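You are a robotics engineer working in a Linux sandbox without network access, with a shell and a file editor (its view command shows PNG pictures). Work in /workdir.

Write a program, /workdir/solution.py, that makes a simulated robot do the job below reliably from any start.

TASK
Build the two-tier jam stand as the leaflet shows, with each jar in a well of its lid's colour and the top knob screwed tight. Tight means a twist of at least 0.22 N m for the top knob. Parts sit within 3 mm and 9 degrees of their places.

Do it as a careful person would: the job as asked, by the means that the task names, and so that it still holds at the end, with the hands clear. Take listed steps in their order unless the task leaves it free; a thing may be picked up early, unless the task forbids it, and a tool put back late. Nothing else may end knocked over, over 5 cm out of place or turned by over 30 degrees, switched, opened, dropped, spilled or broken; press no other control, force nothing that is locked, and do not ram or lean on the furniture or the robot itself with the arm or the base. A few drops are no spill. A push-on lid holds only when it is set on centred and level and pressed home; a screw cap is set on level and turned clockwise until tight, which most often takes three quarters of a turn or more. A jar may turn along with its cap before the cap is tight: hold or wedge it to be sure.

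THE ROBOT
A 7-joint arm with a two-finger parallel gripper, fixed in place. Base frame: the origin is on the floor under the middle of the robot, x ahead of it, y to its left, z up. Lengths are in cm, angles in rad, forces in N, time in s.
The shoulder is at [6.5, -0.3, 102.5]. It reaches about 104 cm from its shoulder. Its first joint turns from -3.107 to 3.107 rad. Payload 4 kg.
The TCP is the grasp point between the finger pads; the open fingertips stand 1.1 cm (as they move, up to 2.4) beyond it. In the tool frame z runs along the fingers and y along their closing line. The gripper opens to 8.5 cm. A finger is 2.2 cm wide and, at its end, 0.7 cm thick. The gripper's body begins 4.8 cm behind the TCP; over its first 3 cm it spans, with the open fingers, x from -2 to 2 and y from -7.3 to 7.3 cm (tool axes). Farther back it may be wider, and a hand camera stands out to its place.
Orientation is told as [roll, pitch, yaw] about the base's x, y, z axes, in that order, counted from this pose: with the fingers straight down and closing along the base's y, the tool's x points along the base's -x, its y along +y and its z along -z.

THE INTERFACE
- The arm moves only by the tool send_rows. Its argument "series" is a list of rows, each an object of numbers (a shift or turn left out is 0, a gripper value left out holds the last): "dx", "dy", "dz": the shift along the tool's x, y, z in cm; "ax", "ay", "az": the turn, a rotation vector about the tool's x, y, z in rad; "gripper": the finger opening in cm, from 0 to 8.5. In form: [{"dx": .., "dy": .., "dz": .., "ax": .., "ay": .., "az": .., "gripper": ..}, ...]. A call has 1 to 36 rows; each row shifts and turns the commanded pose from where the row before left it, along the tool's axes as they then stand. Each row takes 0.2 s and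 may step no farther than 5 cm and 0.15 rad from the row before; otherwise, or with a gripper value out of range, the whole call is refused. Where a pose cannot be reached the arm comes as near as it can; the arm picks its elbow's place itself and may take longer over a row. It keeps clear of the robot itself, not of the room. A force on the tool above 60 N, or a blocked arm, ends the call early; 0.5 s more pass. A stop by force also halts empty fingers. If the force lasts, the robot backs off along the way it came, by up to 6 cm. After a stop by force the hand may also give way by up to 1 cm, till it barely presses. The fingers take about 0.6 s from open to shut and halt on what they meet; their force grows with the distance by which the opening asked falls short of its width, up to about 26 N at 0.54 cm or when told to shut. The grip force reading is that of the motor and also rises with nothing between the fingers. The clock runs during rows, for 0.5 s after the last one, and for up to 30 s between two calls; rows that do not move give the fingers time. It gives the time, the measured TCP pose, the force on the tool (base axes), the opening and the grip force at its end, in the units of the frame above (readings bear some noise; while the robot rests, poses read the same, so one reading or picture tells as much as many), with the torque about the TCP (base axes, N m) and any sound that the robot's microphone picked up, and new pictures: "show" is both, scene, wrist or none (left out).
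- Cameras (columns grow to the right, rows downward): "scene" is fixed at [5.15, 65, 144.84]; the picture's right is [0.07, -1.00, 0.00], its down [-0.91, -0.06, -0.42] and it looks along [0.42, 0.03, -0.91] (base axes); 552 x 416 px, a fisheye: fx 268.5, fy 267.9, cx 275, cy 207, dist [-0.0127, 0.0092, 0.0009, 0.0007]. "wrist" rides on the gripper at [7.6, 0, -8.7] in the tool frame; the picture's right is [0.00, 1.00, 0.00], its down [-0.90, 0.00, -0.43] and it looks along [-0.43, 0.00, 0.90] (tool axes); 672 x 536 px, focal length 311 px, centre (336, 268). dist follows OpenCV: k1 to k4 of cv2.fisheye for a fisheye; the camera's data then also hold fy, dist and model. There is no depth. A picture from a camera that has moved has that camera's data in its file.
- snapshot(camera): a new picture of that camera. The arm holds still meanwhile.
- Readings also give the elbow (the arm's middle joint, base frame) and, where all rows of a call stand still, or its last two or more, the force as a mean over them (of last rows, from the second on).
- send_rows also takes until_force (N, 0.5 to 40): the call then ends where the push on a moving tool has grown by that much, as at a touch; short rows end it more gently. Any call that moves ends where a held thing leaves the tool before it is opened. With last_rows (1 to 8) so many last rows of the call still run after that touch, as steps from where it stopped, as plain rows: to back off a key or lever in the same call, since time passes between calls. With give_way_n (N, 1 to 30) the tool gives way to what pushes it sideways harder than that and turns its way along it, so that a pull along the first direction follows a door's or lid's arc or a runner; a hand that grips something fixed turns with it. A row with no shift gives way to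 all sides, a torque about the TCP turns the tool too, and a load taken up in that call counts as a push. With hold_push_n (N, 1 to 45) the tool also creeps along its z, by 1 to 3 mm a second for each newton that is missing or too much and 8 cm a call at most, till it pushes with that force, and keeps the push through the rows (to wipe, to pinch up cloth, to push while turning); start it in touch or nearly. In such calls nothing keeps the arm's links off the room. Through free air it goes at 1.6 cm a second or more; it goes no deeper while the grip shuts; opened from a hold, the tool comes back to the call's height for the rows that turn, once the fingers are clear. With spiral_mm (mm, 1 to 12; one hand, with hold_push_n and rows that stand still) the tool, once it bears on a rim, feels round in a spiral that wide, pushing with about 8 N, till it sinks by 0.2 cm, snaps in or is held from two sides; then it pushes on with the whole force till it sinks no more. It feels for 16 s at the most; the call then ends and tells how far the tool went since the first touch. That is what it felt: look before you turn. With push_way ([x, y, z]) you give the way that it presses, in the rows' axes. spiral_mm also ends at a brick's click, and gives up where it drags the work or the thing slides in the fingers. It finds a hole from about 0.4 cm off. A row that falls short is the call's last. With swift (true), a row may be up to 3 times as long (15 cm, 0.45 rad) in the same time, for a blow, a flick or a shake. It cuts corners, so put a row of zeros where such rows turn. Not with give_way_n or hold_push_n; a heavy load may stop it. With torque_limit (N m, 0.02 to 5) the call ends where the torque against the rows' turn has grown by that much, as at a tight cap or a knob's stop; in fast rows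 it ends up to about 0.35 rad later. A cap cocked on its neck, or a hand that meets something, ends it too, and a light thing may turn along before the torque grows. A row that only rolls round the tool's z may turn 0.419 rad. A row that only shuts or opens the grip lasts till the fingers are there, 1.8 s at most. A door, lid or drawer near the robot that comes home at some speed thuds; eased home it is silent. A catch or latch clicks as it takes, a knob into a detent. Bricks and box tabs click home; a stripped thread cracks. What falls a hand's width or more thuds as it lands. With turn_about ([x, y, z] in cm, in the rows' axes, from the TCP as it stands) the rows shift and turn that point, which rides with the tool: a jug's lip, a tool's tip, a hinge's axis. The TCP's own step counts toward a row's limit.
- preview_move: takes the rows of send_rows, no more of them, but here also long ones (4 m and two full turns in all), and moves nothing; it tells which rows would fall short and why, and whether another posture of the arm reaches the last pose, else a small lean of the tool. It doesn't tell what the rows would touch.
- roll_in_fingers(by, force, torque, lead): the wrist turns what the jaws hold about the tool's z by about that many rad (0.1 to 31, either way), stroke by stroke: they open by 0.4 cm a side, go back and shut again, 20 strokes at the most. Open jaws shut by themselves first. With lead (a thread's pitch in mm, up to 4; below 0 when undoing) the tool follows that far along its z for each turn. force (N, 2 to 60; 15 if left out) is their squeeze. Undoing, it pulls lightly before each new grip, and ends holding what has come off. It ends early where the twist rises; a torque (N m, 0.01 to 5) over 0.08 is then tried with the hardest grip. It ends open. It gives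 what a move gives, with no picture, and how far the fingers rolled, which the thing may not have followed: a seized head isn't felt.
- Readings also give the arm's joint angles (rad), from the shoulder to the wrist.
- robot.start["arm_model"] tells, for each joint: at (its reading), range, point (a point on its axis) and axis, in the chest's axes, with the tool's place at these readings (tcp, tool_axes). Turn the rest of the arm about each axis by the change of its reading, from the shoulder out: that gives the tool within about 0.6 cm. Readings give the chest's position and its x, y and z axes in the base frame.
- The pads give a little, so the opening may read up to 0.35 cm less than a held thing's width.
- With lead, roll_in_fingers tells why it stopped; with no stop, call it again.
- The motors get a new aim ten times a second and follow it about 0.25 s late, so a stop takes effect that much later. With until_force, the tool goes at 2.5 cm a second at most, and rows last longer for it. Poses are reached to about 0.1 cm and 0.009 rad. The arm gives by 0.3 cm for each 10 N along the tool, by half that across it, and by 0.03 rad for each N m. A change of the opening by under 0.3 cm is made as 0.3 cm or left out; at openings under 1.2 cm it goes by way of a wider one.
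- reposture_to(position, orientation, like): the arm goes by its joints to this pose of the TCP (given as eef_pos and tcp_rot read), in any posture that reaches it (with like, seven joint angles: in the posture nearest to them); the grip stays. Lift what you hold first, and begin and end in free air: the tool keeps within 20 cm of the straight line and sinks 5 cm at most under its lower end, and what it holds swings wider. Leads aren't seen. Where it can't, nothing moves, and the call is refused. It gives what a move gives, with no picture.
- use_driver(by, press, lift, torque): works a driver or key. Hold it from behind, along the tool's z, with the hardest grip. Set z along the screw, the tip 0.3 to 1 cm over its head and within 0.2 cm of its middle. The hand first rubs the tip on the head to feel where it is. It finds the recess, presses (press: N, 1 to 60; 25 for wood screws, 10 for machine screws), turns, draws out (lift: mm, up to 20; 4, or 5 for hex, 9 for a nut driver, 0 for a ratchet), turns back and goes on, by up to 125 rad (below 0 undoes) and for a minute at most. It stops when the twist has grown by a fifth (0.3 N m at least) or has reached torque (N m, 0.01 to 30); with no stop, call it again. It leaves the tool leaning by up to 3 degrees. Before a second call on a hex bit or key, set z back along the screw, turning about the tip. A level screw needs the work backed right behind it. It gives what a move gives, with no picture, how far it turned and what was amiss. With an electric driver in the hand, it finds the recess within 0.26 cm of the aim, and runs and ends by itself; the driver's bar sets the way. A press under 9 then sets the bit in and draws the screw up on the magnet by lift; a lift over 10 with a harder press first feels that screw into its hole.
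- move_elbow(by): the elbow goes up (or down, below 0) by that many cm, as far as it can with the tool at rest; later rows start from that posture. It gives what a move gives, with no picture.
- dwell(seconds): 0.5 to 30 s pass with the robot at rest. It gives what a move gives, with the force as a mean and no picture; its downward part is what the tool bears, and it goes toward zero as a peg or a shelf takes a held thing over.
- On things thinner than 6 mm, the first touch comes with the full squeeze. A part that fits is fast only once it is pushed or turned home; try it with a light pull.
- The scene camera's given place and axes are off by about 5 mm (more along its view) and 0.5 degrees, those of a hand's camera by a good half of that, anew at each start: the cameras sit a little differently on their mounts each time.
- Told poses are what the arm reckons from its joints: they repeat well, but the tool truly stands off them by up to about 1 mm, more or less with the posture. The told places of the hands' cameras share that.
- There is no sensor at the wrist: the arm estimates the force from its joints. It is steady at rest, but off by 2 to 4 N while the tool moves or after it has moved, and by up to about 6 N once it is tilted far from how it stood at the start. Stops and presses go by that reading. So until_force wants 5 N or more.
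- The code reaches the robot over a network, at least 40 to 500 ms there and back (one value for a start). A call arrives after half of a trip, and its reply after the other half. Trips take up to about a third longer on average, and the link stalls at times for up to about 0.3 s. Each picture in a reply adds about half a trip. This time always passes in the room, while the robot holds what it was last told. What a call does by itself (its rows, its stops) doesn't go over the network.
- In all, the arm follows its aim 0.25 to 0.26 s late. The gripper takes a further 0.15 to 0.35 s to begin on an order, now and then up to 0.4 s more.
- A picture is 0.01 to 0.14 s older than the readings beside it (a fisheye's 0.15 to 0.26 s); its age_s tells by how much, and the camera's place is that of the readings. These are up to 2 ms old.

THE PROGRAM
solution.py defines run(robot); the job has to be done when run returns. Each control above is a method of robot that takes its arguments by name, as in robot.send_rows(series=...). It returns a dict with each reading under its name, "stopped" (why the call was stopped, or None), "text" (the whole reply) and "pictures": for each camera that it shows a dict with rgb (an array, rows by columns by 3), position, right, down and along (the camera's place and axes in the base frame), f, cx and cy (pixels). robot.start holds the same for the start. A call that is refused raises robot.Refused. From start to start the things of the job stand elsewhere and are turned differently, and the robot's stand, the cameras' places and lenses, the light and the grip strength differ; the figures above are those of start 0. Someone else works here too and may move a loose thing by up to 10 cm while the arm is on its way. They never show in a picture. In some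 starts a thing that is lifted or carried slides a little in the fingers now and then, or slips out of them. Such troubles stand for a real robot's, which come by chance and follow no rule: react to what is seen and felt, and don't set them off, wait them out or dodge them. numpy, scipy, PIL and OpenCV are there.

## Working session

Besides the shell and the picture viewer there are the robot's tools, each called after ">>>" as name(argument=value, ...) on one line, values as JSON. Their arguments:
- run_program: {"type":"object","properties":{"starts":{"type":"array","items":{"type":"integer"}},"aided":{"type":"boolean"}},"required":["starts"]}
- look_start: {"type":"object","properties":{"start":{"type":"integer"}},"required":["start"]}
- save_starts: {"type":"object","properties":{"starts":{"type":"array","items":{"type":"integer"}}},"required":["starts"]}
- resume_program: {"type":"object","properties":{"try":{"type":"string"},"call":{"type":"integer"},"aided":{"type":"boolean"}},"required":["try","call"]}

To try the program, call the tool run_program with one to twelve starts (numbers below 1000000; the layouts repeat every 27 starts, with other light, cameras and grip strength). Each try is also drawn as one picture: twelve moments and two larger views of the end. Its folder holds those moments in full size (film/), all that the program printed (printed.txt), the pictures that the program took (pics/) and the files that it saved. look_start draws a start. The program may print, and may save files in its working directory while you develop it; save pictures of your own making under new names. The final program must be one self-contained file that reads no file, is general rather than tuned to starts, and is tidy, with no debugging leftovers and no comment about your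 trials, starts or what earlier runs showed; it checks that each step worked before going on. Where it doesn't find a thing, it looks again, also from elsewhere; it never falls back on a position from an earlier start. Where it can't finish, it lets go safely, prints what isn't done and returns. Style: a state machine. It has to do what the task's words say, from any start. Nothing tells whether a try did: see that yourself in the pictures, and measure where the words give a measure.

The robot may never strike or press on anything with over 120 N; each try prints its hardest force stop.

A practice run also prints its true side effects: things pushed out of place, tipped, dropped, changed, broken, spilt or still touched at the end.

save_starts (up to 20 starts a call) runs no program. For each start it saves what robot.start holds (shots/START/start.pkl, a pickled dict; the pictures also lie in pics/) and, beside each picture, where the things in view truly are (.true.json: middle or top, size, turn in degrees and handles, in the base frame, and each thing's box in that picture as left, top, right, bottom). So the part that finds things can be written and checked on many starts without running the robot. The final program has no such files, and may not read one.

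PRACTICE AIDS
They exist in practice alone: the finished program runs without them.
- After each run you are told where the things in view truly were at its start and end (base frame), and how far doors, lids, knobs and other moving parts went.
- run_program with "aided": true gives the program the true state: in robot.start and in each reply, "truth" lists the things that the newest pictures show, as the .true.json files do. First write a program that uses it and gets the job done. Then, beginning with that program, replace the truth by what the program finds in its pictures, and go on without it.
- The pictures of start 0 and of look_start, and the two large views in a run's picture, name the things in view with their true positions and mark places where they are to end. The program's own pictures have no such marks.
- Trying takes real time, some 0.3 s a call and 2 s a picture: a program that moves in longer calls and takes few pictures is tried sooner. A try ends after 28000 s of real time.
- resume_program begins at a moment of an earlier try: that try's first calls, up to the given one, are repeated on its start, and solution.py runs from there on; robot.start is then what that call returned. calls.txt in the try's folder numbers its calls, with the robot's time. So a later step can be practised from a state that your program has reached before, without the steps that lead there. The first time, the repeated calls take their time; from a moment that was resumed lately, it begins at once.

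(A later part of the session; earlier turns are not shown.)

```bash
cd /workdir && cat src/e_planner.py
```

```text
# ---------------------------------------------------------------- the arm's kinematics

def chain(q):
    """For rows of joint angles: the joints' axes and points, the TCP and the tool's axes."""
    frame, point = np.tile(np.eye(3), (len(q), 1, 1)), np.tile(SHOULDER, (len(q), 1))
    axes, points = [], []
    for angle, axis, sign, length in zip(q.T, (2, 1, 2, 1, 2, 1, 2), (1, 1, -1, 1, -1, 1, -1),
                                         (0, 0, UPPER_ARM, 0, FOREARM, 0, WRIST_TO_TCP)):
        axes.append(sign * frame[..., axis])
        points.append(point)
        frame = frame @ spin(axis, sign * angle)
        point = point + length * frame[..., 2]
    return np.stack(axes, 1), np.stack(points, 1), point, frame * [-1, -1, 1]


def wrist_of(poses):
    """Where the wrist is, counted from the shoulder."""
    return poses[..., :3] - WRIST_TO_TCP * axes_at(poses)[..., 2] - SHOULDER


def slack(poses):
    """How far the wrist is inside the range in which the arm works well."""
    wrist = wrist_of(poses)
    distance = np.linalg.norm(wrist, axis=-1)
    return np.minimum(np.minimum(72.4 - distance, (distance - 27) / 2), (apart(wrist, (0, 0)) - 14) / 2)


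def posture(pose, swivel, flip):
    """Joint angles for a pose, with the elbow swung sideways by swivel and the wrist flipped or not."""
    wrist = wrist_of(pose)
    distance, toward = np.linalg.norm(wrist), unit(wrist)
    above = unit(UP - toward * toward[2])
    bend = np.arccos(np.clip((UPPER_ARM ** 2 + distance ** 2 - FOREARM ** 2) / (2 * UPPER_ARM * distance), -1, 1))
    upper = np.cos(bend) * toward + np.sin(bend) * rot(swivel * toward) @ above
    facing = bearing((0, 0), wrist)
    q1 = facing + wrap(bearing((0, 0), upper) - facing, np.pi)
    q2 = np.arctan2(upper @ way(q1), upper[2])
    frame = spin(2, q1) @ spin(1, q2)
    fore = unit((wrist - UPPER_ARM * upper) @ frame)
    q3, q4 = -bearing((0, 0), fore), np.arccos(fore[2])
    rest = (frame @ spin(2, -q3) @ spin(1, q4)).T @ axes_at(pose)
    q5 = wrap(np.pi * flip - bearing((0, 0), rest[:, 2]))
    q6 = np.arccos(np.clip(rest[2, 2], -1, 1)) * (-1 if flip else 1)
    rest = (spin(2, -q5) @ spin(1, q6)).T @ rest
    return np.array([q1, q2, q3, q4, q5, q6, wrap(np.pi - bearing((0, 0), rest[:, 0]))])


def postures(pose):
    return np.array([posture(pose, swivel, flip) for swivel in (0, -0.35, 0.35, -0.7, 0.7) for flip in (0, 1)])


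def span(a, b):
    """The length of a move, with turns counted at the hand's size."""
    change = np.asarray(b) - a
    return np.maximum(np.linalg.norm(change[..., :3], axis=-1), 25 * abs(change[..., 3:]).sum(-1))


def spaced(route, step):
    """Poses along a route, at most a step apart."""
    legs = [np.linspace(a, b, int(span(a, b) / step) + 2)[1:] for a, b in zip(route, route[1:]) if span(a, b) > 1e-6]
    return np.vstack([route[:1]] + legs)


def perch(pose):
    """A pose above this one and above everything on the table, drawn in as far as the reach demands."""
    inward = np.append(-way(azimuth(pose)), [0, 0])
    options = raised(pose, max(HIGH - pose[2], 0)) + np.outer([0, *np.arange(1, 25), *-np.arange(1, 15)], inward)
    return options[np.argmax(slack(options) > 1.5)]


# ---------------------------------------------------------------- room to move

SLIDE = 1.8  # room that is left under a load, in case it slides down in the fingers


def cylinder_gaps(points, solids):
    """The distance from each point to the nearest of these upright cylinders."""
    points = points[..., None, :]
    z = points[..., 2]
    return separation(apart(points, solids) - solids[:, 2], np.maximum(solids[:, 3] - z, z - solids[:, 4])).min(-1)


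def route_options(start, end, low, area):
    """Routes that rise, go to a point on the way, change their height, go on and sink; the best first."""
    vias = np.vstack([np.linspace(start[:3], end[:3], 5)] + [end[:3] + r * circle(10) for r in (7, 14, 22)])
    rises = np.array([0, 1.5, 3, 4.5, 6, 8, 10, 13, 17, 22, 26])
    heights = [np.append(own + rises, other) for own, other in ((start[2], end[2]), (end[2], start[2]))]
    heights = [np.unique(z[(z >= z[0]) & (z <= max(HIGH, start[2], end[2]))]) for z in heights]
    which, before, after = combinations(range(len(vias)), *heights).T
    which = which.astype(int)
    share = (apart(start, vias) + 0.01) / (apart(start, vias) + apart(vias, end) + 0.02)
    via = np.hstack([vias, start[3:] + np.outer(share, end[3:] - start[3:])])[which]
    routes = np.stack(np.broadcast_arrays(start, start, via, via, end, end), 1)
    routes[:, 1:3, 2], routes[:, 3:5, 2] = before[:, None], after[:, None]
    lengths, levels = span(routes[:, :-1], routes[:, 1:]), (routes[:, :-1, 2] + routes[:, 1:, 2]) / 2
    cost = (lengths * (1 + (0.25 * (levels - TABLE) if low else 0.05 * abs(HIGH - levels)))).sum(1)
    if low:
        cost += 25 * np.maximum(4 - area(vias), 0)[which] * (which >= 5)
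    routes = routes[np.argsort(cost)]
    return routes[slack(routes).min(1) > min(0, slack(start), slack(end)) - 0.3]


class Space:
    """Obstacles, and the room that they leave to the hand, its load and the arm."""

    def __init__(self, things, leaflet):
        self.leaflet = leaflet
        self.solids = np.vstack([[*SHOULDER[:2], 6.0, TABLE, 108.0], [*MAST, 4.0, TABLE, 170.0], solids_of(things)])
        beads = []
        for x, y, r, bottom, top in self.solids:
            if top - bottom > 5 * r:
                beads += [(x, y, z, r) for z in np.arange(top - 0.5 * r, bottom, -r)]
            else:
                rim = np.vstack([r * circle(int(7 * r) + 4), 0 * UP]) + (x, y, 0)
                beads += [(px, py, z, 0) for z in np.arange(top, bottom, -2.0) for px, py, _ in rim]
        self.beads = np.array(beads)

    def point_room(self, points, solids):
        room = cylinder_gaps(points, solids)
        return np.minimum(room, self.leaflet.distance(points)) if self.leaflet else room

    def hand_room(self, poses, opening):
        """The hand's distance from the obstacles at each pose, up to 3 cm."""
        shape, poses = poses.shape[:-1], poses.reshape(-1, 5)
        axes, boxes = axes_at(poses), hand_boxes(opening)
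        corners = np.vstack([combinations(*ranges) for ranges in boxes])
        corners = poses[:, None, :3] + np.vstack([corners, corners * [1, -1, 1]]) @ axes.transpose(0, 2, 1)
        near = (apart(poses[:, None], self.solids) - self.solids[:, 2]).min(0) < 18
        near[0] = True
        room = np.minimum(self.point_room(corners, self.solids[near]).min(1), 3.0)
        local = (self.beads[:, :3] - poses[:, None, :3]) @ axes
        local[..., 1] = abs(local[..., 1])
        reach = 3 + self.beads[:, 3:]
        inside = (local > boxes[..., 0].min(0) - reach) & (local < boxes[..., 1].max(0) + reach)
        pose, bead = np.nonzero(inside.all(-1))
        gaps = abs(local[pose, bead][:, None] - boxes.mean(2)) - np.diff(boxes)[..., 0] / 2
        np.minimum.at(room, pose, separation(*gaps.T).min(0) - self.beads[bead, 3])
        return room.reshape(shape)

    def load_room(self, poses, load, shape):
        """The distance from the obstacles of a load (in the tool frame) whose solids lie so about its middle."""
        middle = poses[..., :3] + axes_at(poses) @ load.middle
        room, z = np.full(middle.shape[:-1], 3.0), middle[..., 2:]
        sideways = apart(middle[..., None, :], self.solids) - self.solids[:, 2]
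        for r, bottom, top in shape:
            upright = np.maximum(self.solids[:, 3] - z - top, z + bottom - self.solids[:, 4])
            room = np.minimum(room, separation(sideways - r, upright).min(-1))
            if self.leaflet:
                room = np.minimum(room, self.leaflet.distance(middle + bottom * UP - r * self.leaflet.front))
        return room

    def strain(self, q, path):
        """For each start posture, how hard the arm finds it to follow a path: 0 is easy, above 5 too hard."""
        worst, links = np.zeros(len(q)), []
        for pose, turn in zip(path, axes_at(path)):
            axes, points, tcp, tool = chain(q)
            jacobian = np.concatenate([np.cross(axes, tcp[:, None] - points) / 100, axes], 2)
            error = np.hstack([(pose[:3] - tcp) / 100, np.cross(tool, turn, axisa=1, axisb=0).sum(1) / 2])
            normal = jacobian.transpose(0, 2, 1) @ jacobian + 1e-5 * np.eye(6)
            step = (jacobian @ np.linalg.solve(normal, error[..., None]))[..., 0]
            q = q + step
            worst = np.maximum(worst, 6 * ramp(abs(step).max(1), 0.07, 0.3) * bool(links))
            worst = np.maximum(worst, 6 * ramp((JOINT_LIMITS - abs(q)).min(1), 0.3, 0.02))
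            links.append(np.linspace(points[:, 3], points[:, 5], 6, axis=1))
            links.append(np.linspace(points[:, 3], points[:, 1], 6, axis=1))
        links = np.concatenate(links, 1)
        room = self.point_room(links, self.solids[1:]).min(1) - 4.6
        return np.maximum(worst, 6 * np.maximum(ramp(room, 3.5, 1.0), ramp(links[..., 2].min(1), 88, 82)))

    def route(self, start, end, opening, load=None, area=None):
        """A free route from one pose to another, low with a load and else high, or None."""
        ends = np.array([start, end])
        tests = [(lambda poses: self.hand_room(poses, opening))]
        if load:
            carried = load.out_of(start[:3], axes_at(start))
            shape = carried.solids()[:, 2:] - carried.middle[2] * np.array([0, 1, 1])
            if abs(end[4] - start[4]) > 0.3:
                shape = np.hypot(load.radius, load.height / 2) * np.array([[1, -1, 1]])
            shape[:, 1] -= SLIDE * (load.kind != FOOT)
            tests.insert(0, lambda poses: self.load_room(poses, load, shape))
        needs = [np.minimum(room(ends), 0) * [1, 0] + 0.8 * np.maximum(room(ends), 0) - 0.1 for room in tests]

        def is_free(leg):
            path = spaced(leg, 1.5)
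            away = 0.2 * apart(path[:, None], ends)
            return slack(path).min() > min(0, *slack(ends)) - 0.3 and all(
                (room(path) >= np.minimum((need + away).min(1), 1.3)).all() for room, need in zip(tests, needs))

        routes = route_options(start, end, bool(load), area)
        legs = np.stack([routes[:, :-1], routes[:, 1:]], 2)
        _, first, names = np.unique(legs.reshape(-1, 10).round(3), axis=0, return_index=True, return_inverse=True)
        legs, names = legs.reshape(-1, 2, 5)[first], names.reshape(len(routes), -1)
        free = np.full(len(legs), np.nan)
        for _ in range(400):
            left = np.flatnonzero((free[names] != 0).all(1))
            if not len(left):
                break
            untested = [name for name in names[left[0], [0, 4, 3, 1, 2]] if np.isnan(free[name])]
            if not untested:
                return routes[left[0]]
            free[untested[0]] = is_free(legs[untested[0]])
        return None

    def stance_cost(self, poses, opening, rise):
        """How awkward it is to come straight down on each of these poses; infinite where it cannot be done."""
        columns = raised(poses[:, None], np.linspace(0, rise, int(rise / 2.5) + 2))
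        reach, cost = slack(columns).min(1), np.full(len(poses), np.inf)
        within = reach > 0
        if within.any():
            room = self.hand_room(columns[within], opening).min(1)
            cost[within] = np.where(room > 0.2, 4 * ramp(room, 1.4, 0.2) ** 2, np.inf)
        return cost + 2 * ramp(reach, 4, 0) ** 2 + 0.4 * wrap(poses[:, 3] - azimuth(poses)) ** 2


# ---------------------------------------------------------------- planning a transfer

# For each kind: its width between the pads, and the height on it of the fingers' lowest corner.
GRIP = {RED: (4.15, 1.4), ORANGE: (4.15, 1.4), PURPLE: (4.15, 1.4), FOOT: (1.0, 6.5),
        LARGE: (2.5, 1.1), SMALL: (2.5, 1.5), BLACK: (2.45, 0.35), BRASS: (2.45, 2.6), GREEN: (2.45, 1.5),
        WASHER: (3.2, 0.15), KNOB: (3.2, 1.3)}
TILTS = (-0.15, 0.0, 0.15, 0.3, 0.45, 0.6, 0.75, 0.93, 1.05)
TAKING_PLAY, LEAVING_PLAY = 1.6, 0.9  # by how much the fingers are wider than the part
LIFT = 1.0  # how far a part is raised before it is carried off

Plan = namedtuple("Plan", "grip joints")


class Job:
    """Putting a part at a place on a part of the stand, or on the table if there is no base."""

    def __init__(self, thing, place, base=None):
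        self.thing, self.place, self.base = thing, place, base
        self.kind = thing.kind
        self.width = GRIP[self.kind][0]
        self.on_post = base is not None and base.kind == FOOT

    def goal(self):
        goal = Thing(self.kind, self.place)
        return goal.out_of(self.base.origin, self.base.axes) if self.base else goal

    def rise(self):
        """From how far above its goal the part is lowered."""
        if self.on_post:
            return TABLE + SIZE[FOOT][1] + 0.8 - seat(self.kind)
        return LIFT if self.kind == FOOT else 1.7

    def stopover(self, place):
        """The pose near a place at which the carrying ends, and from which load and goal are looked at."""
        above = raised(place, self.rise())
        if not self.on_post:
            return raised(above, SLIDE if self.base else 0.0)
        turns = np.array([0, -0.5, 0.5, -1.0, 1.0])
        options = above - np.pad(way(place[3] + turns), ((0, 0), (0, 2))) * (1.45 * self.thing.radius + 2.4)
        return options[np.argmax(np.minimum(slack(options), 3) - abs(turns))]

    def leeway(self):
        """How far above its goal the part may come to a stop and still have arrived."""
        if self.kind == FOOT or (self.kind == KNOB and self.on_post):
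            return 1.25
        return 0.25 if self.base and not self.on_post else 0.6

    def tilts(self):
        """The hand's tilts that suit: the post has to pass the hand, and the knob is turned from above."""
        if self.kind == FOOT:
            return TILTS[-2:]
        return (0.0,) if self.kind == KNOB and self.on_post else TILTS

    def retreat(self):
        """How far the hand goes straight up after letting go."""
        return max(self.rise(), SIZE[self.kind][1] - GRIP[self.kind][1] + 1.5)


def headings_for(thing, square):
    """Headings for the hand at a thing; a square one is held by its flats."""
    if square:
        turns = wrap(thing.yaw - azimuth(thing.origin) + np.arange(4) * np.pi / 2)
        return azimuth(thing.origin) + turns[abs(turns) < 2.2]
    return azimuth(thing.origin) + np.linspace(-2.1, 2.1, 17)


def grips(thing, headings, tilts):
    """The hand's poses for holding an upright thing at each of these headings and tilts."""
    heading, tilt = combinations(headings, tilts).T
    width, low = GRIP[thing.kind]
    side = np.where(tilt < 0, 1, -1) * PAD
    corner = thing.origin + low * UP + way(heading) * (side * (1 - abs(tilt) / 0.8))[:, None]
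    axes = attitude(heading, tilt)
    return np.column_stack([corner - axes[..., 0] * side[:, None] - axes[..., 2] * fingertip(width), heading, tilt])


def hover_height(thing):
    """From how far above its grip a thing is looked at and then approached."""
    return max(7.0, thing.height + 2.0) - GRIP[thing.kind][1]


def placings(load, goal, headings):
    """The hand's poses that bring a load (in the tool frame) upright to a goal, at these headings."""
    tilt = np.full_like(headings, np.arctan2(load.axes[0, 2], -load.axes[2, 2]))
    return np.column_stack([goal.origin - attitude(headings, tilt) @ load.origin, headings, tilt])


class Planner:
    """Chooses grips, places and routes for the world as it is now known."""

    def __init__(self, world, without=None, things=None):
        self.world = world
        self.space = Space([t for t in things or world.obstacles() if t is not without], world.leaflet)

    def route(self, start, end, opening, load=None):
        return self.space.route(start, end, opening, load, self.world.margin)

    def easy_route(self, start, end, opening, joints):
        """A route for the empty hand to a roomy pose that the arm can follow from this posture, or None."""
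        if slack(end) < 0.5 or self.space.hand_room(end[None], opening)[0] < 1.5:
            return None
        route = self.route(start, end, opening)
        return route if route is not None and self.space.strain(joints[None], spaced(route, 1.5))[0] < 5 else None

    def stances(self, poses, opening, rise):
        """The possible ones of these poses with their costs; one that has failed before costs more."""
        cost = self.space.stance_cost(poses, opening, rise)
        cost += sum(3 * ramp(span(failed, poses), 10, 0) for failed in self.world.failed)
        return poses[cost < np.inf], cost[cost < np.inf]

    def grip_options(self, thing, tilts=TILTS):
        """The possible grips on a thing, with their costs."""
        poses = grips(thing, headings_for(thing, thing.kind in TIERS + (FOOT,)), tilts)
        poses, cost = self.stances(poses, GRIP[thing.kind][0] + TAKING_PLAY, hover_height(thing))
        return poses, cost + (poses[:, 4] - 0.3) ** 2

    def reaches(self, thing):
        """Whether the arm gets at a thing with ease."""
        poses, costs = self.grip_options(thing)
        for i in np.argsort(costs)[:4]:
            approach = self.route(perch(poses[i]), raised(poses[i], hover_height(thing)), OPEN)
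            if approach is not None:
                path = spaced(np.vstack([approach, poses[i]]), 1.5)
                if costs[i] + self.space.strain(postures(approach[0]), path).min() < 4:
                    return True
        return False

    def place_options(self, job, load):
        """The possible poses for setting a load down, with their costs."""
        goal = job.goal()
        poses = placings(load, goal, headings_for(goal, job.on_post and job.kind in TIERS))
        return self.stances(poses, job.width + LEAVING_PLAY, job.retreat())

    def carry_path(self, job, load, start, place):
        """The route from start to the stopover for a place and the path of the whole delivery, or None."""
        end = job.stopover(place)
        route = self.route(start, end, job.width, load) if slack(end) > 0 else None
        if route is None or (job.kind == FOOT and np.ptp(route[:, 2]) > 1):  # the foot is too heavy to lift high
            return None
        return route, spaced(np.vstack([route, raised(place, job.rise()), place]), 1.5)

    def transfer(self, job):
        """The best grip for a job and the posture in which to begin it, or None."""
        poses, costs = self.grip_options(job.thing, job.tilts())
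        options = []
        for tilt in np.unique(poses[:, 4]):
            same = poses[:, 4] == tilt
            load = job.thing.into(poses[same][0, :3], axes_at(poses[same][0]))
            for place, place_cost in zip(*self.place_options(job, load)):
                turns = (poses[same, 3] - azimuth(poses[same])) - (place[3] - azimuth(place))
                options += [(cost + place_cost + 0.3 * turn ** 2, grip, place, load)
                            for grip, cost, turn in zip(poses[same], costs[same], turns)]
        best, plan = np.inf, None
        for cost, grip, place, load in sorted(options, key=lambda option: option[0])[:30]:
            if cost + 0.7 > best:
                break
            hover = raised(grip, hover_height(job.thing))
            approach = self.route(perch(grip), hover, OPEN)
            delivery = self.carry_path(job, load, raised(grip, LIFT), place)
            if approach is not None and delivery:
                joints = postures(approach[0])
                strain = self.space.strain(joints, np.vstack([spaced(np.vstack([approach, grip]), 1.5), delivery[1]]))
                total = cost + np.where(strain < 5, strain, np.inf) + 0.15 * abs(joints[:, [2, 4]]).sum(1)
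                if total.min() < best:
                    best, plan = total.min(), Plan(grip, joints[np.argmin(total)])
        return plan

    def delivery(self, job, load, start, joints):
        """The best route for a held load from where it is to the stopover at its goal, or None."""
        poses, costs = self.place_options(job, load)
        costs = costs + 0.3 * (poses[:, 3] - azimuth(poses) - start[3] + azimuth(start)) ** 2
        best, chosen = np.inf, None
        for i in np.argsort(costs)[:12]:
            if costs[i] + 0.5 > best:
                break
            found = self.carry_path(job, load, start, poses[i])
            total = costs[i] + 2 * self.space.strain(joints[None], found[1])[0] if found else np.inf
            if total < best:
                best, chosen = total, found[0]
        return chosen


# ---------------------------------------------------------------- choosing the next job

def all_goals(origin, axes):
    """Each part where it is to end, in the leaflet's order, for a foot with this pose."""
    goals = [Thing(FOOT, origin, axes)]
    for kind in STACK:
        part = Thing(kind, at_height(origin, seat(kind)), axes)
        goals += [part] + [Thing(jar, part.point(middle + PLATE * UP)) for middle, jar in wells(kind)]
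    return goals


def open_places(world):
    """The places of the leaflet's first step that is not done: (kind, place on the base, base)."""
    for kind in STACK:
        part = world.on_stand(kind)
        if not part:
            return [(kind, (seat(kind) - TABLE) * UP, world.stand[0])]
        empty = [(jar, middle + PLATE * UP, part) for middle, jar in wells(kind)
                 if all(apart(t.origin, part.point(middle)) > 1 for t in world.riders(part))]
        if empty:
            return empty
    return []


def building_site(world):
    """Where to build: at the foot if the arm can work there, else at the handiest place near it."""
    foot, steps = world.stand[0], np.arange(-24, 24.1, 1.5)

    def suits(places, play):
        behind = world.leaflet.distance(places) if world.leaflet else np.inf
        return (abs(radius(places) - 54) < 8 + play) & (behind > 16.5 - play)

    places = foot.origin + combinations(steps, steps, [0])
    places = places[suits(places, 0) & (world.margin(places) > foot.radius)]
    if world.on_stand(LARGE) or suits(foot.origin, 3) or world.handled[foot] > 2 or not len(places):
        return foot.origin
    cost = apart(places, foot.origin)
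    for thing in world.loose():
        cost += (2 + 3 * thing.radius) * hinders(thing, thing.origin, foot, places)
    return places[np.argmin(cost)]


def hinders(thing, spot, foot, site):
    """Whether a part at a spot is in the way of the foot going to its site, or of the large tier there."""
    path = np.linspace(foot.origin, site, 8, axis=-2)
    passed = apart(np.asarray(spot)[..., None, :], path).min(-1) < foot.radius + thing.radius + 1.5
    covered = apart(spot, site) < SIZE[LARGE][0] + thing.radius + 1.3
    return (passed & (apart(site, foot.origin) > 0.5)) | (covered & (thing.kind not in (BLACK, LARGE)))


def later_planner(world, site, kind):
    """A planner that sees only the stand, as it will be when a part of this kind is needed."""
    goals = all_goals(site, world.stand[0].axes)
    last = max(i for i, goal in enumerate(goals) if goal.kind == kind)
    return Planner(world, things=goals[:last + (kind in JARS)])


def in_the_way(world, site):
    """The loose parts that the stand would cover or cut off, the nearest first."""
    near = sorted((t for t in world.loose() if apart(t.origin, site) < 40), key=lambda t: apart(t.origin, site))
    return (t for t in near if hinders(t, t.origin, world.stand[0], site)
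            or not later_planner(world, site, t.kind).reaches(t))


def asides(world, thing, site):
    """Jobs that set a part aside on a free and handy spot of the table."""
    if world.handled[thing] > 2:
        return
    steps = np.arange(-90, 90, 2.0)
    spots = combinations(SHOULDER[0] + steps, steps, [TABLE])
    beside = apart(spots, site) - SIZE[LARGE][0] - thing.radius
    fit = (abs(radius(spots) - 55) < 20) & (beside > 3.5) & ~hinders(thing, spots, world.stand[0], site)
    spots, beside = spots[fit], beside[fit]
    others = Space([t for t in world.obstacles() if t is not thing], world.leaflet)
    room = others.point_room(spots + 0.5 * UP, others.solids) - thing.radius
    cost = 0.04 * apart(spots, thing.origin) + 4 * ramp(room, 6, 1.5) ** 2 + ((radius(spots) - 55) / 9) ** 2
    cost += 1.5 * ramp(beside, 9, 3)
    cost[(room < 1.5) | (world.margin(spots) < thing.radius) | (apart(spots, thing.origin) < 4)] = np.inf
    later = later_planner(world, site, thing.kind)
    for _ in range(12):
        spot = spots[np.argmin(cost)]
        if cost.min() < np.inf and later.reaches(Thing(thing.kind, spot, thing.axes)):
            yield Job(thing, spot)
        cost[apart(spots, spot) < 5] = np.inf


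def possible_jobs(world):
    """The jobs that would bring the work on, the most fitting first."""
    foot, site = world.stand[0], building_site(world)
    if not world.on_stand(LARGE):
        for thing in in_the_way(world, site):
            yield from islice(asides(world, thing, site), 4)
    if apart(site, foot.origin) > 0.5:
        yield Job(foot, site)
    jobs = [Job(thing, place, base) for kind, place, base in open_places(world) for thing in world.loose(kind)]
    jobs.sort(key=lambda job: 0.1 * apart(job.thing.origin, site) - radius(job.goal().origin))
    yield from jobs[:8]
    for thing in dict.fromkeys(job.thing for job in jobs):
        for near in sorted(world.loose(), key=lambda t: apart(t.origin, thing.origin) - t.radius)[:3]:
            yield from islice(asides(world, near, site), 3)


def next_job(world):
    """The first possible job for which there is a plan, and that plan."""
    for job in possible_jobs(world):
        plan = Planner(world, job.thing).transfer(job)
        if plan:
            return job, plan
    return None, None
```

```bash
cd /workdir && cat src/f_arm.py src/g_task.py
```

```text
# ---------------------------------------------------------------- moving the arm

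class Halted(Exception):
    """A move did not go as it should: the hand met something, lost its load or found no way."""


class Arm:
    """Moves the hand through poses, and keeps track of the pose that the robot was last told."""
    MOST_ROWS = 36

    def __init__(self, robot):
        self.robot, self.reply = robot, robot.start
        self.point, self.axes = tool_pose(robot.start)
        self.doubt = 1.0

    @property
    def pose(self):
        facing = azimuth(self.point)
        heading = facing + wrap(np.arctan2(self.axes[0, 1], -self.axes[1, 1]) - facing)
        return np.array([*self.point, heading, np.arctan2(self.axes[2, 0], -self.axes[2, 2])])

    @property
    def joints(self):
        return np.array(self.reply["joint angles"], float)

    @property
    def width(self):
        return float(self.reply["grip_width"])

    def read(self, reply, astray=False):
        """Takes in a reply; after a move that ended astray, the measured pose counts for more."""
        self.reply = reply
        point, axes = tool_pose(reply)
        turn = rotvec(axes @ self.axes.T)
        astray = astray or np.linalg.norm(point - self.point) > 0.4 or np.linalg.norm(turn) > 0.04
        share = 1.0 if astray else self.doubt
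        self.point, self.axes = self.point + share * (point - self.point), rot(share * turn) @ self.axes
        self.doubt = 1.0 if astray else max(share / (1 + share), 0.2)

    def send(self, poses, **options):
        """Goes through these poses, one for each row, and gives the reason if it was stopped."""
        for first in range(0, len(poses), self.MOST_ROWS):
            rows, point, axes = [], self.point, self.axes
            for pose in poses[first:first + self.MOST_ROWS]:
                step = np.append((pose[:3] - point) @ axes, rotvec(axes.T @ axes_at(pose)))
                rows.append(dict(zip(("dx", "dy", "dz", "ax", "ay", "az"), step.tolist())))
                point, axes = pose[:3], axes_at(pose)
            reply = self.robot.send_rows(series=rows, **options)
            self.point, self.axes = point, axes
            self.read(reply, bool(reply["stopped"]))
            if reply["stopped"] or np.linalg.norm(self.point - point) > 1.5:
                return reply["stopped"] or "a pose was out of reach"
        return None

    def follow(self, route, step=3.3):
        """Goes through free air along a route, easing into and out of each leg."""
        corners, legs = [self.pose, *route], []
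        for a, b in zip(corners, corners[1:]):
            if span(a, b) > 0.02:
                shares = (1 - np.cos(np.linspace(0, np.pi, int(1.6 * span(a, b) / step) + 3))) / 2
                legs.extend(a + np.outer(shares[1:], b - a))
        stop = self.send(legs)
        if stop:
            raise Halted(stop)

    def feel_down(self, end, marks=(), force=8.0):
        """Goes down to a pose, slowly near the marked heights, and tells whether it touched something."""
        start, heights = self.pose, [self.point[2]]
        while heights[-1] > end[2]:
            slow = any(-0.5 < heights[-1] - mark < 0.7 for mark in (*marks, end[2]))
            heights.append(max(heights[-1] - (0.2 if slow else 0.5), end[2]))
        return bool(self.send([at_pose(end if i else start, z) for i, z in enumerate(heights)][1:], until_force=force))

    def grip(self, opening):
        """Opens or shuts the fingers and gives the opening that they reach."""
        for _ in range(3):
            self.read(self.robot.send_rows(series=[{"gripper": float(opening)}]))
            if not opening or abs(self.width - opening) < 0.4:
                break
        return self.width

    def reposture(self, pose, joints):
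        """Goes to a pose in the posture nearest to these joint angles, or else as the arm is."""
        angles = Rotation.from_matrix(axes_at(pose) @ FINGERS_DOWN).as_euler("xyz")
        try:
            reply = self.robot.reposture_to(position=pose[:3].tolist(), orientation=angles.tolist(),
                                            like=joints.tolist())
        except self.robot.Refused:
            return self.follow(arc(self.pose, pose))
        self.point, self.axes = pose[:3].copy(), axes_at(pose)
        self.read(reply, bool(reply["stopped"]))
        if reply["stopped"]:
            raise Halted(reply["stopped"])

    def picture(self):
        self.reply = self.robot.send_rows(series=[{}], show="wrist")
        return self.reply


# ---------------------------------------------------------------- the state machine

State = Enum("State", "SURVEY SEARCH STUDY FIND_STAND CHOOSE APPROACH GRASP CARRY ALIGN LOWER "
                      "RELEASE CHECK TIGHTEN INSPECT RECOVER GIVE_UP DONE")

# How often a state may come up while the stand does not grow; the others may 40 times.
PATIENCE = {State.SURVEY: 3, State.SEARCH: 6, State.STUDY: 8, State.FIND_STAND: 6,
            State.TIGHTEN: 16, State.INSPECT: 5, State.RECOVER: 10}

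WIDEST_AZIMUTH = 1.75
SURVEY_RINGS = ((50.0, 108.0, 0.6), (31.0, 108.0, 0.3))  # distance, height, tilt
NUDGES = ((0, 0, 0), (0, 0, 0.08), (0, 0, -0.08), (0.17, 0, 0), (-0.17, 0, 0), (0, 0.17, 0), (0, -0.17, 0),
          (0, 0, 0.16), (0, 0, -0.16))  # shifts and turns to try when a part does not go in
TIGHT, PITCH = 0.32, 1.25  # the knob's twist in N m, and its thread's pitch in mm


class Builder:
    """Each state is a method that does one step, checks it and names the state that follows."""

    def __init__(self, robot):
        self.robot, self.arm, self.world = robot, Arm(robot), World()
        self.visits = Counter()
        self.views = []  # the pictures on which the camera is calibrated
        self.job = self.plan = None
        self.load = None  # the held part, in the tool frame
        self.source = None  # where it was taken from
        self.heading = 0.0  # the hand's heading for setting it down
        self.misses = 0  # failed attempts to set it down
        self.alarms = 0  # how often the stand seemed to be gone during this step
        self.twists = 0  # how often the seated knob has stood the full twist
        self.sought = Counter()  # what the last search did not find
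        self.studied, self.inspected = False, True

    def work(self):
        state, built = State.SURVEY, 0
        while state is not State.DONE:
            if len(self.world.stand) > built and state is State.CHOOSE:
                self.visits, built = Counter(), len(self.world.stand)
            self.visits[state] += 1
            if self.visits[state] > PATIENCE.get(state, 40):
                state = State.GIVE_UP
            try:
                state = getattr(self, state.name.lower())()
            except (Halted, self.robot.Refused) as trouble:
                print(f"{state.name}: {trouble}")
                state = State.DONE if state is State.GIVE_UP else State.RECOVER

    # ------------------------------------------------------------ moves and looks

    def route_to(self, pose):
        return Planner(self.world).route(self.arm.pose, pose, self.arm.width, self.load)

    def go(self, pose):
        """Goes to a pose by a free route."""
        route = self.route_to(pose)
        if route is None:
            raise Halted("there is no free route")
        self.arm.follow(route, 2.5 if self.load else 3.3)

    def rise(self):
        """Goes up until the hand is above everything."""
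        start, end = self.arm.pose, perch(self.arm.pose)
        if start[2] < HIGH - 0.5:
            route = self.route_to(end)
            self.arm.follow([at_pose(start, end[2]), end] if route is None else route)

    def swing(self, pose, joints=None):
        """Goes to a pose above everything, in this posture or the plainest one."""
        if joints is None:
            options = postures(pose)
            joints = options[np.argmin(abs(options[:, [2, 4]]).sum(1) + 9 * (abs(options) > JOINT_LIMITS).any(1))]
        self.rise()
        self.arm.reposture(pose, joints)

    def picture(self):
        view = View(self.arm.picture(), self.world.mount)
        if self.load:
            self.world.held.take_pose(self.load.out_of(view.tcp, view.tool))
        view.blockers = self.world.blockers()
        return view

    def look(self):
        view = self.picture()
        self.world.see(view)
        return view

    def peer(self, point, turn, distance, height, tilt):
        """Looks at a point from some distance before it, heading off the outward direction by turn."""
        arm, heading, planner = self.arm, azimuth(point) + turn, Planner(self.world)
        pose = np.array([*at_height(point - distance * way(heading), height), heading, tilt])
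        route = planner.easy_route(arm.pose, pose, arm.width, arm.joints) if span(arm.pose, pose) < 45 else None
        if route is None:
            self.swing(perch(pose))
            route = planner.easy_route(arm.pose, pose, arm.width, arm.joints)
        if route is not None:
            arm.follow(route)
        return self.look()

    def holding(self):
        return abs(self.arm.width - self.job.width) < 0.45

    def stand_is_gone(self, view):
        """Whether a picture lacks the stand; a doubt that keeps coming to nothing is set aside."""
        if self.world.stand_is_there(view) is not False or self.alarms > 2:
            return False
        self.world.find_stand(view)
        self.alarms, self.studied = self.alarms + 1, False
        return True

    # ------------------------------------------------------------ finding things

    def survey(self):
        """Sweeps the table both ways from where the hand is, until no parts lie ahead."""
        world, arm = self.world, self.arm
        begin = float(np.clip(azimuth(arm.point), -1.3, 1.3))
        arm.follow([at_pose(arm.pose, 111.0)])
        for direction in (1, -1):
            for step, angle in enumerate(direction * np.arange(direction * begin, WIDEST_AZIMUTH, 0.27)):
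                self.swing(ring_pose(angle, *SURVEY_RINGS[(step + (direction < 0)) % 2]))
                self.views.append(self.picture())
                world.mount.learn_cast(self.views)
                world.add(detect(self.views[-1], SIZE))
                ahead = [t for t in world.loose() if t.score > 0.5 and direction * (azimuth(t.origin) - angle) > -0.1]
                if step and not ahead and self.visits[State.SURVEY] == 1:
                    break
        if len(world.loose()) < 8:
            return State.SURVEY
        world.calibrate(self.views)
        world.map_table(self.views)
        return State.CHOOSE

    def search(self):
        """Looks for missing parts, first below the hand and then all over the table, each time from new sides."""
        world, count = self.world, self.visits[State.SEARCH]
        spot, spots = at_height(self.arm.point, TABLE), world.lookouts(count)
        height = 88.0 if count > 1 and world.stand else 100.0
        while True:
            view = self.peer(spot, 0.5 * (-1) ** (count + len(spots)), 6, height, 0.6)
            if world.stand and self.stand_is_gone(view):
                return State.FIND_STAND
            if not spots or not world.missing():
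                break
            spot = spots.pop(int(np.argmin(apart(spots, spot))))
        self.sought = world.missing()
        return State.CHOOSE

    def study(self):
        """Looks at the post from three sides, to learn its place and turn and to calibrate the camera."""
        world = self.world
        foot, views = world.stand[0], []
        for turn, height, tilt in ((-0.7, 97.0, 0.93), (0.0, 102.0, 0.6), (0.7, 97.0, 0.93)):
            views.append(self.peer(foot.origin, turn, 8, height, tilt))
            if self.stand_is_gone(views[-1]):
                return State.FIND_STAND
        before = foot.copy()
        if self.views:
            world.calibrate(self.views + views, [(foot, views)])
        adjust([(foot, views)], reaches=(5, 3, 2, 1.5))
        if not world.on_stand(LARGE):
            turn_to_post(views, foot)
        shift_along(world.stand[1:], before, foot)
        self.views, self.studied = [], True
        return State.CHOOSE

    def find_stand(self):
        """Looks for the stand from high up, after someone has moved it."""
        world, count = self.world, self.visits[State.FIND_STAND]
        self.rise()
        view = self.peer(world.stand[0].origin, 0.25 * (count // 2) * (-1) ** count, 14, 108.0, 0.6)
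        return State.CHOOSE if world.stand_is_there(view) or world.find_stand(view) else State.FIND_STAND

    # ------------------------------------------------------------ one transfer

    def choose(self):
        """Decides what is to be done next."""
        world = self.world
        world.stand = world.stand or world.loose(FOOT)
        if not world.stand or world.missing() - self.sought:
            return State.SEARCH
        if not self.studied:
            return State.STUDY
        places = open_places(world)
        if not places and self.twists < 2:
            return State.TIGHTEN
        if not self.inspected and (not places or places[0][0] not in JARS):
            return State.INSPECT
        if not places:
            self.rise()
            print("The stand is built, with each jar in its well and the knob tight.")
            return State.DONE
        self.job, self.plan = next_job(world)
        return State.APPROACH if self.job else State.SEARCH

    def approach(self):
        """Goes to above the part, looking again on the way, since it may have been moved."""
        world, thing, grip = self.world, self.job.thing, self.plan.grip
        planned = thing.copy()
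        self.swing(perch(grip), self.plan.joints)
        self.arm.grip(OPEN)
        for stage in range(4):
            view = self.look()
            if self.stand_is_gone(view):
                return State.FIND_STAND
            before = thing.copy()
            if thing.kind != FOOT and view.coverage(thing) > 0.4 and rate(view, thing, 0.9) < 0.3:
                thing.take_pose(before)
                thing.score = 0.0 if stage else thing.score
            if apart(thing.origin, planned.origin) > 1.5 or thing not in world.obstacles():
                return State.CHOOSE
            target = grip + np.array([*(thing.origin - planned.origin), 0, 0])
            if thing.kind in TIERS:
                target[3] += wrap(thing.yaw - planned.yaw, np.pi / 2)
                target = grips(thing, target[3:4], grip[4:])[0]
            if stage and apart(target, self.arm.pose) < 0.6:
                self.plan = Plan(target, self.plan.joints)
                return State.GRASP
            self.go(raised(target, hover_height(thing)))
        return State.RECOVER

    def grasp(self):
        """Takes the part and raises it a little, if the fingers shut at its width."""
        world, arm, job, grip = self.world, self.arm, self.job, self.plan.grip
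        thing, hover = job.thing, raised(grip, hover_height(job.thing))
        arm.grip(job.width + TAKING_PLAY)
        arm.follow([hover])
        if not arm.feel_down(grip, force=9):
            arm.grip(0)
        if not self.holding():
            world.failed.append(grip)
            arm.grip(job.width + TAKING_PLAY)
            arm.follow([hover])
            return State.CHOOSE
        self.source, self.misses = thing.origin.copy(), 0
        self.load = thing.into(*tool_pose(arm.reply))
        self.load.origin[1] = 0.0
        world.take(thing)
        arm.follow([raised(grip, LIFT)], 1.0)
        return State.CARRY

    def carry(self):
        """Takes the load to its goal, or back to where it was if the goal has proved too hard."""
        arm = self.arm
        if self.misses > 3:
            self.turn_back()
        route = Planner(self.world).delivery(self.job, self.load, arm.pose, arm.joints)
        if route is None:
            raise Halted("there is no way to the place")
        self.heading = route[-1, 3]
        arm.follow(route, 2.5)
        return State.LOWER if self.job.kind == FOOT else State.ALIGN

    def turn_back(self):
        self.world.failed.append(self.plan.grip)
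        self.job, self.misses, self.studied = Job(self.job.thing, self.source), 0, False

    def placing(self, nudge=(0, 0, 0)):
        """The hand's pose that brings the load to its goal, shifted and turned by a nudge."""
        job, heading = self.job, self.heading
        goal = job.goal()
        if job.on_post and job.kind in TIERS:
            held = self.load.out_of(np.zeros(3), attitude(heading, self.arm.pose[4]))
            heading += wrap(goal.yaw - held.yaw, np.pi / 2)
        elif job.base and not job.on_post:  # a tier tips under the jar that is set on it
            goal.origin[2] = job.base.origin[2] + PLATE - TIER_PLAY * apart(goal.origin, job.base.origin)
        goal.origin[:2] += nudge[:2]
        return placings(self.load, goal, np.array([heading + nudge[2]]))[0]

    def align(self):
        """Looks at the load and its goal in one picture, and brings the one above the other."""
        world, arm, job = self.world, self.arm, self.job
        for _ in range(3):
            view = self.picture()
            if not self.holding():
                return State.RECOVER
            world.refit_load(view)
            self.load = world.held.into(view.tcp, view.tool)
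            if job.base and self.stand_is_gone(view):
                self.turn_back()
                return State.CARRY
            if job.on_post:
                world.refit_post(view)
            elif job.base:
                world.refit_tier(view, job.base)
            above = raised(self.placing(), job.rise())
            far = span(arm.pose, above) > 0.6
            level = max(above[2], arm.pose[2])
            arm.follow([at_pose(arm.pose, level), at_pose(above, level), above], 1.5)
            if not far or job.on_post or not job.base:
                break
        return State.LOWER

    def lower(self):
        """Feels the load down to its goal; after a first miss it also tries small shifts and turns."""
        job, arm = self.job, self.arm
        for nudge in NUDGES[:None if self.misses else 1]:
            place = self.placing(nudge)
            marks = [place[2] + TABLE + z - seat(job.kind) for z in (SIZE[FOOT][1], POST_TOP)] if job.on_post else []
            arm.follow([at_pose(place, arm.pose[2])], 1.0)
            arm.feel_down(raised(place, 0.03), marks)
            if not self.holding():
                return State.RECOVER
            if arm.pose[2] - place[2] < job.leeway():
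                return State.TIGHTEN if job.kind == KNOB and job.on_post else State.RELEASE
            arm.follow([raised(arm.pose, 0.6)], 1.0)
        self.misses += 1
        arm.follow([at_pose(arm.pose, max(arm.pose[2], place[2] + job.rise()))], 1.5)
        return State.CARRY

    def settle(self):
        """Counts the load as standing at its goal."""
        world, job = self.world, self.job
        thing, goal = job.thing, job.goal()
        if thing.radius > 5:
            goal.axes = spin(2, self.load.out_of(*tool_pose(self.arm.reply)).yaw)
        thing.take_pose(goal)
        self.load, self.alarms = None, 0
        if thing.kind == FOOT:
            world.held, world.stand, self.studied = None, [thing] + world.stand, False
            shift_along(world.stand[1:], Thing(FOOT, self.source), thing)
        else:
            world.put(thing, job.base is not None)
        self.inspected &= not (job.base and thing.kind in JARS + (KNOB,))

    def release(self):
        arm, job = self.arm, self.job
        self.settle()
        arm.grip(job.width + LEAVING_PLAY)
        arm.follow([raised(arm.pose, job.retreat())], 2.0)
        return State.CHECK

    def check(self):
        """Makes sure that the part is on the stand, if need be by looking from other sides."""
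        world, thing = self.world, self.job.thing
        view = self.look()
        if not self.job.base or thing.kind == KNOB or world.confirms(view, thing):
            return State.CHOOSE
        for turn in (-1.2, 1.2):
            if world.confirms(self.peer(thing.origin, turn, 12, thing.origin[2] + 12, 0.93), thing):
                return State.CHOOSE
        world.forget(thing)
        return State.CHOOSE

    # ------------------------------------------------------------ finishing and mishaps

    def twist(self, angle):
        """Turns the knob stroke by stroke, and tells whether it stopped at the full twist."""
        reply = self.robot.roll_in_fingers(by=angle, lead=PITCH * np.sign(angle), torque=TIGHT, force=25)
        self.arm.read(reply, True)
        return "twist" in (reply["stopped"] or "")

    def knob_is_there(self):
        knob = self.world.on_stand(KNOB)
        if self.world.refit_knob(self.picture(), knob) < 0.25:
            self.world.forget(knob)
        return knob in self.world.stand

    def tighten(self):
        """Screws the knob down a stretch; it is tight once it sits on the washer and stands the twist."""
        world, arm = self.world, self.arm
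        if self.load:
            self.settle()
        else:
            pose = grips(world.on_stand(KNOB), arm.pose[3:4], [0.0])[0]
            if span(arm.pose, pose) > 3:
                self.swing(perch(pose))
                arm.grip(GRIP[KNOB][0] + TAKING_PLAY)
                self.go(raised(pose, 2.5))
                if not self.knob_is_there():
                    return State.CHOOSE
            arm.follow([pose], 1.0)
        resists = self.twist(14.0)
        seated = self.knob_is_there() and world.on_stand(KNOB).origin[2] < seat(KNOB) + 0.35
        self.twists = self.twists + 1 if resists and seated else 0
        if resists and not seated and world.on_stand(KNOB):
            self.twist(-6.0)
        return State.CHOOSE

    def inspect(self):
        """Looks at the stand from three sides, to see that every jar is down in its well."""
        world = self.world
        foot, views = world.stand[0], []
        top = max(thing.origin[2] + thing.height for thing in world.stand[1:])
        for turn, distance, height, tilt in ((-1.3, 15, 5, 0.93), (0.0, 9, 12, 0.6), (1.3, 15, 5, 0.93)):
            views.append(self.peer(foot.origin, turn, distance, top + height, tilt))
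            if self.stand_is_gone(views[-1]):
                return State.FIND_STAND
        world.check_jars(views)
        self.inspected = True
        return State.CHOOSE

    def recover(self):
        """Goes on after a move that went wrong, with the load or without it."""
        world, arm, job = self.world, self.arm, self.job
        if world.area is None:
            return State.SURVEY
        if not self.load:
            world.failed += [self.plan.grip] if self.plan else []
            self.rise()
            return State.CHOOSE
        arm.grip(0)
        if self.holding():
            self.misses += 2
            world.failed.append(self.placing())
            arm.follow([raised(arm.pose, 0.0 if job.kind == FOOT else 1.5)], 1.0)
            return State.CARRY
        where = self.load.out_of(arm.point, arm.axes).origin
        print(f"The {job.kind} has slipped out of the fingers.")
        if job.kind == FOOT:
            self.job = Job(job.thing, at_height(where, TABLE))
        if apart(where, self.job.goal().origin) < 0.6:
            return State.RELEASE
        self.load = world.held = None
        self.sought = Counter()
        self.rise()
        arm.grip(OPEN)
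        return State.SEARCH

    def give_up(self):
        """Tells what is not done, sets a load down and takes the hand clear."""
        world, arm = self.world, self.arm
        left = [f"{count} x {kind}" for kind, count in (Counter(COUNT) - Counter(t.kind for t in world.stand)).items()]
        print("Not done:", "; ".join(["not on the stand: " + ", ".join(left)] * bool(left)
                                     + ["the knob is not tight"] * (self.twists < 2)
                                     + ["not all jars were seen in their wells"] * (not self.inspected)))
        if self.load:
            back = Job(self.job.thing, self.source)
            route = Planner(world).delivery(back, self.load, arm.pose, arm.joints)
            if route is not None:
                arm.follow(route, 2.5)
            arm.feel_down(at_pose(arm.pose, TABLE + 2))
            arm.grip(back.width + LEAVING_PLAY)
            self.load = world.held = None
        self.rise()
        return State.DONE


def run(robot):
    Builder(robot).work()
```

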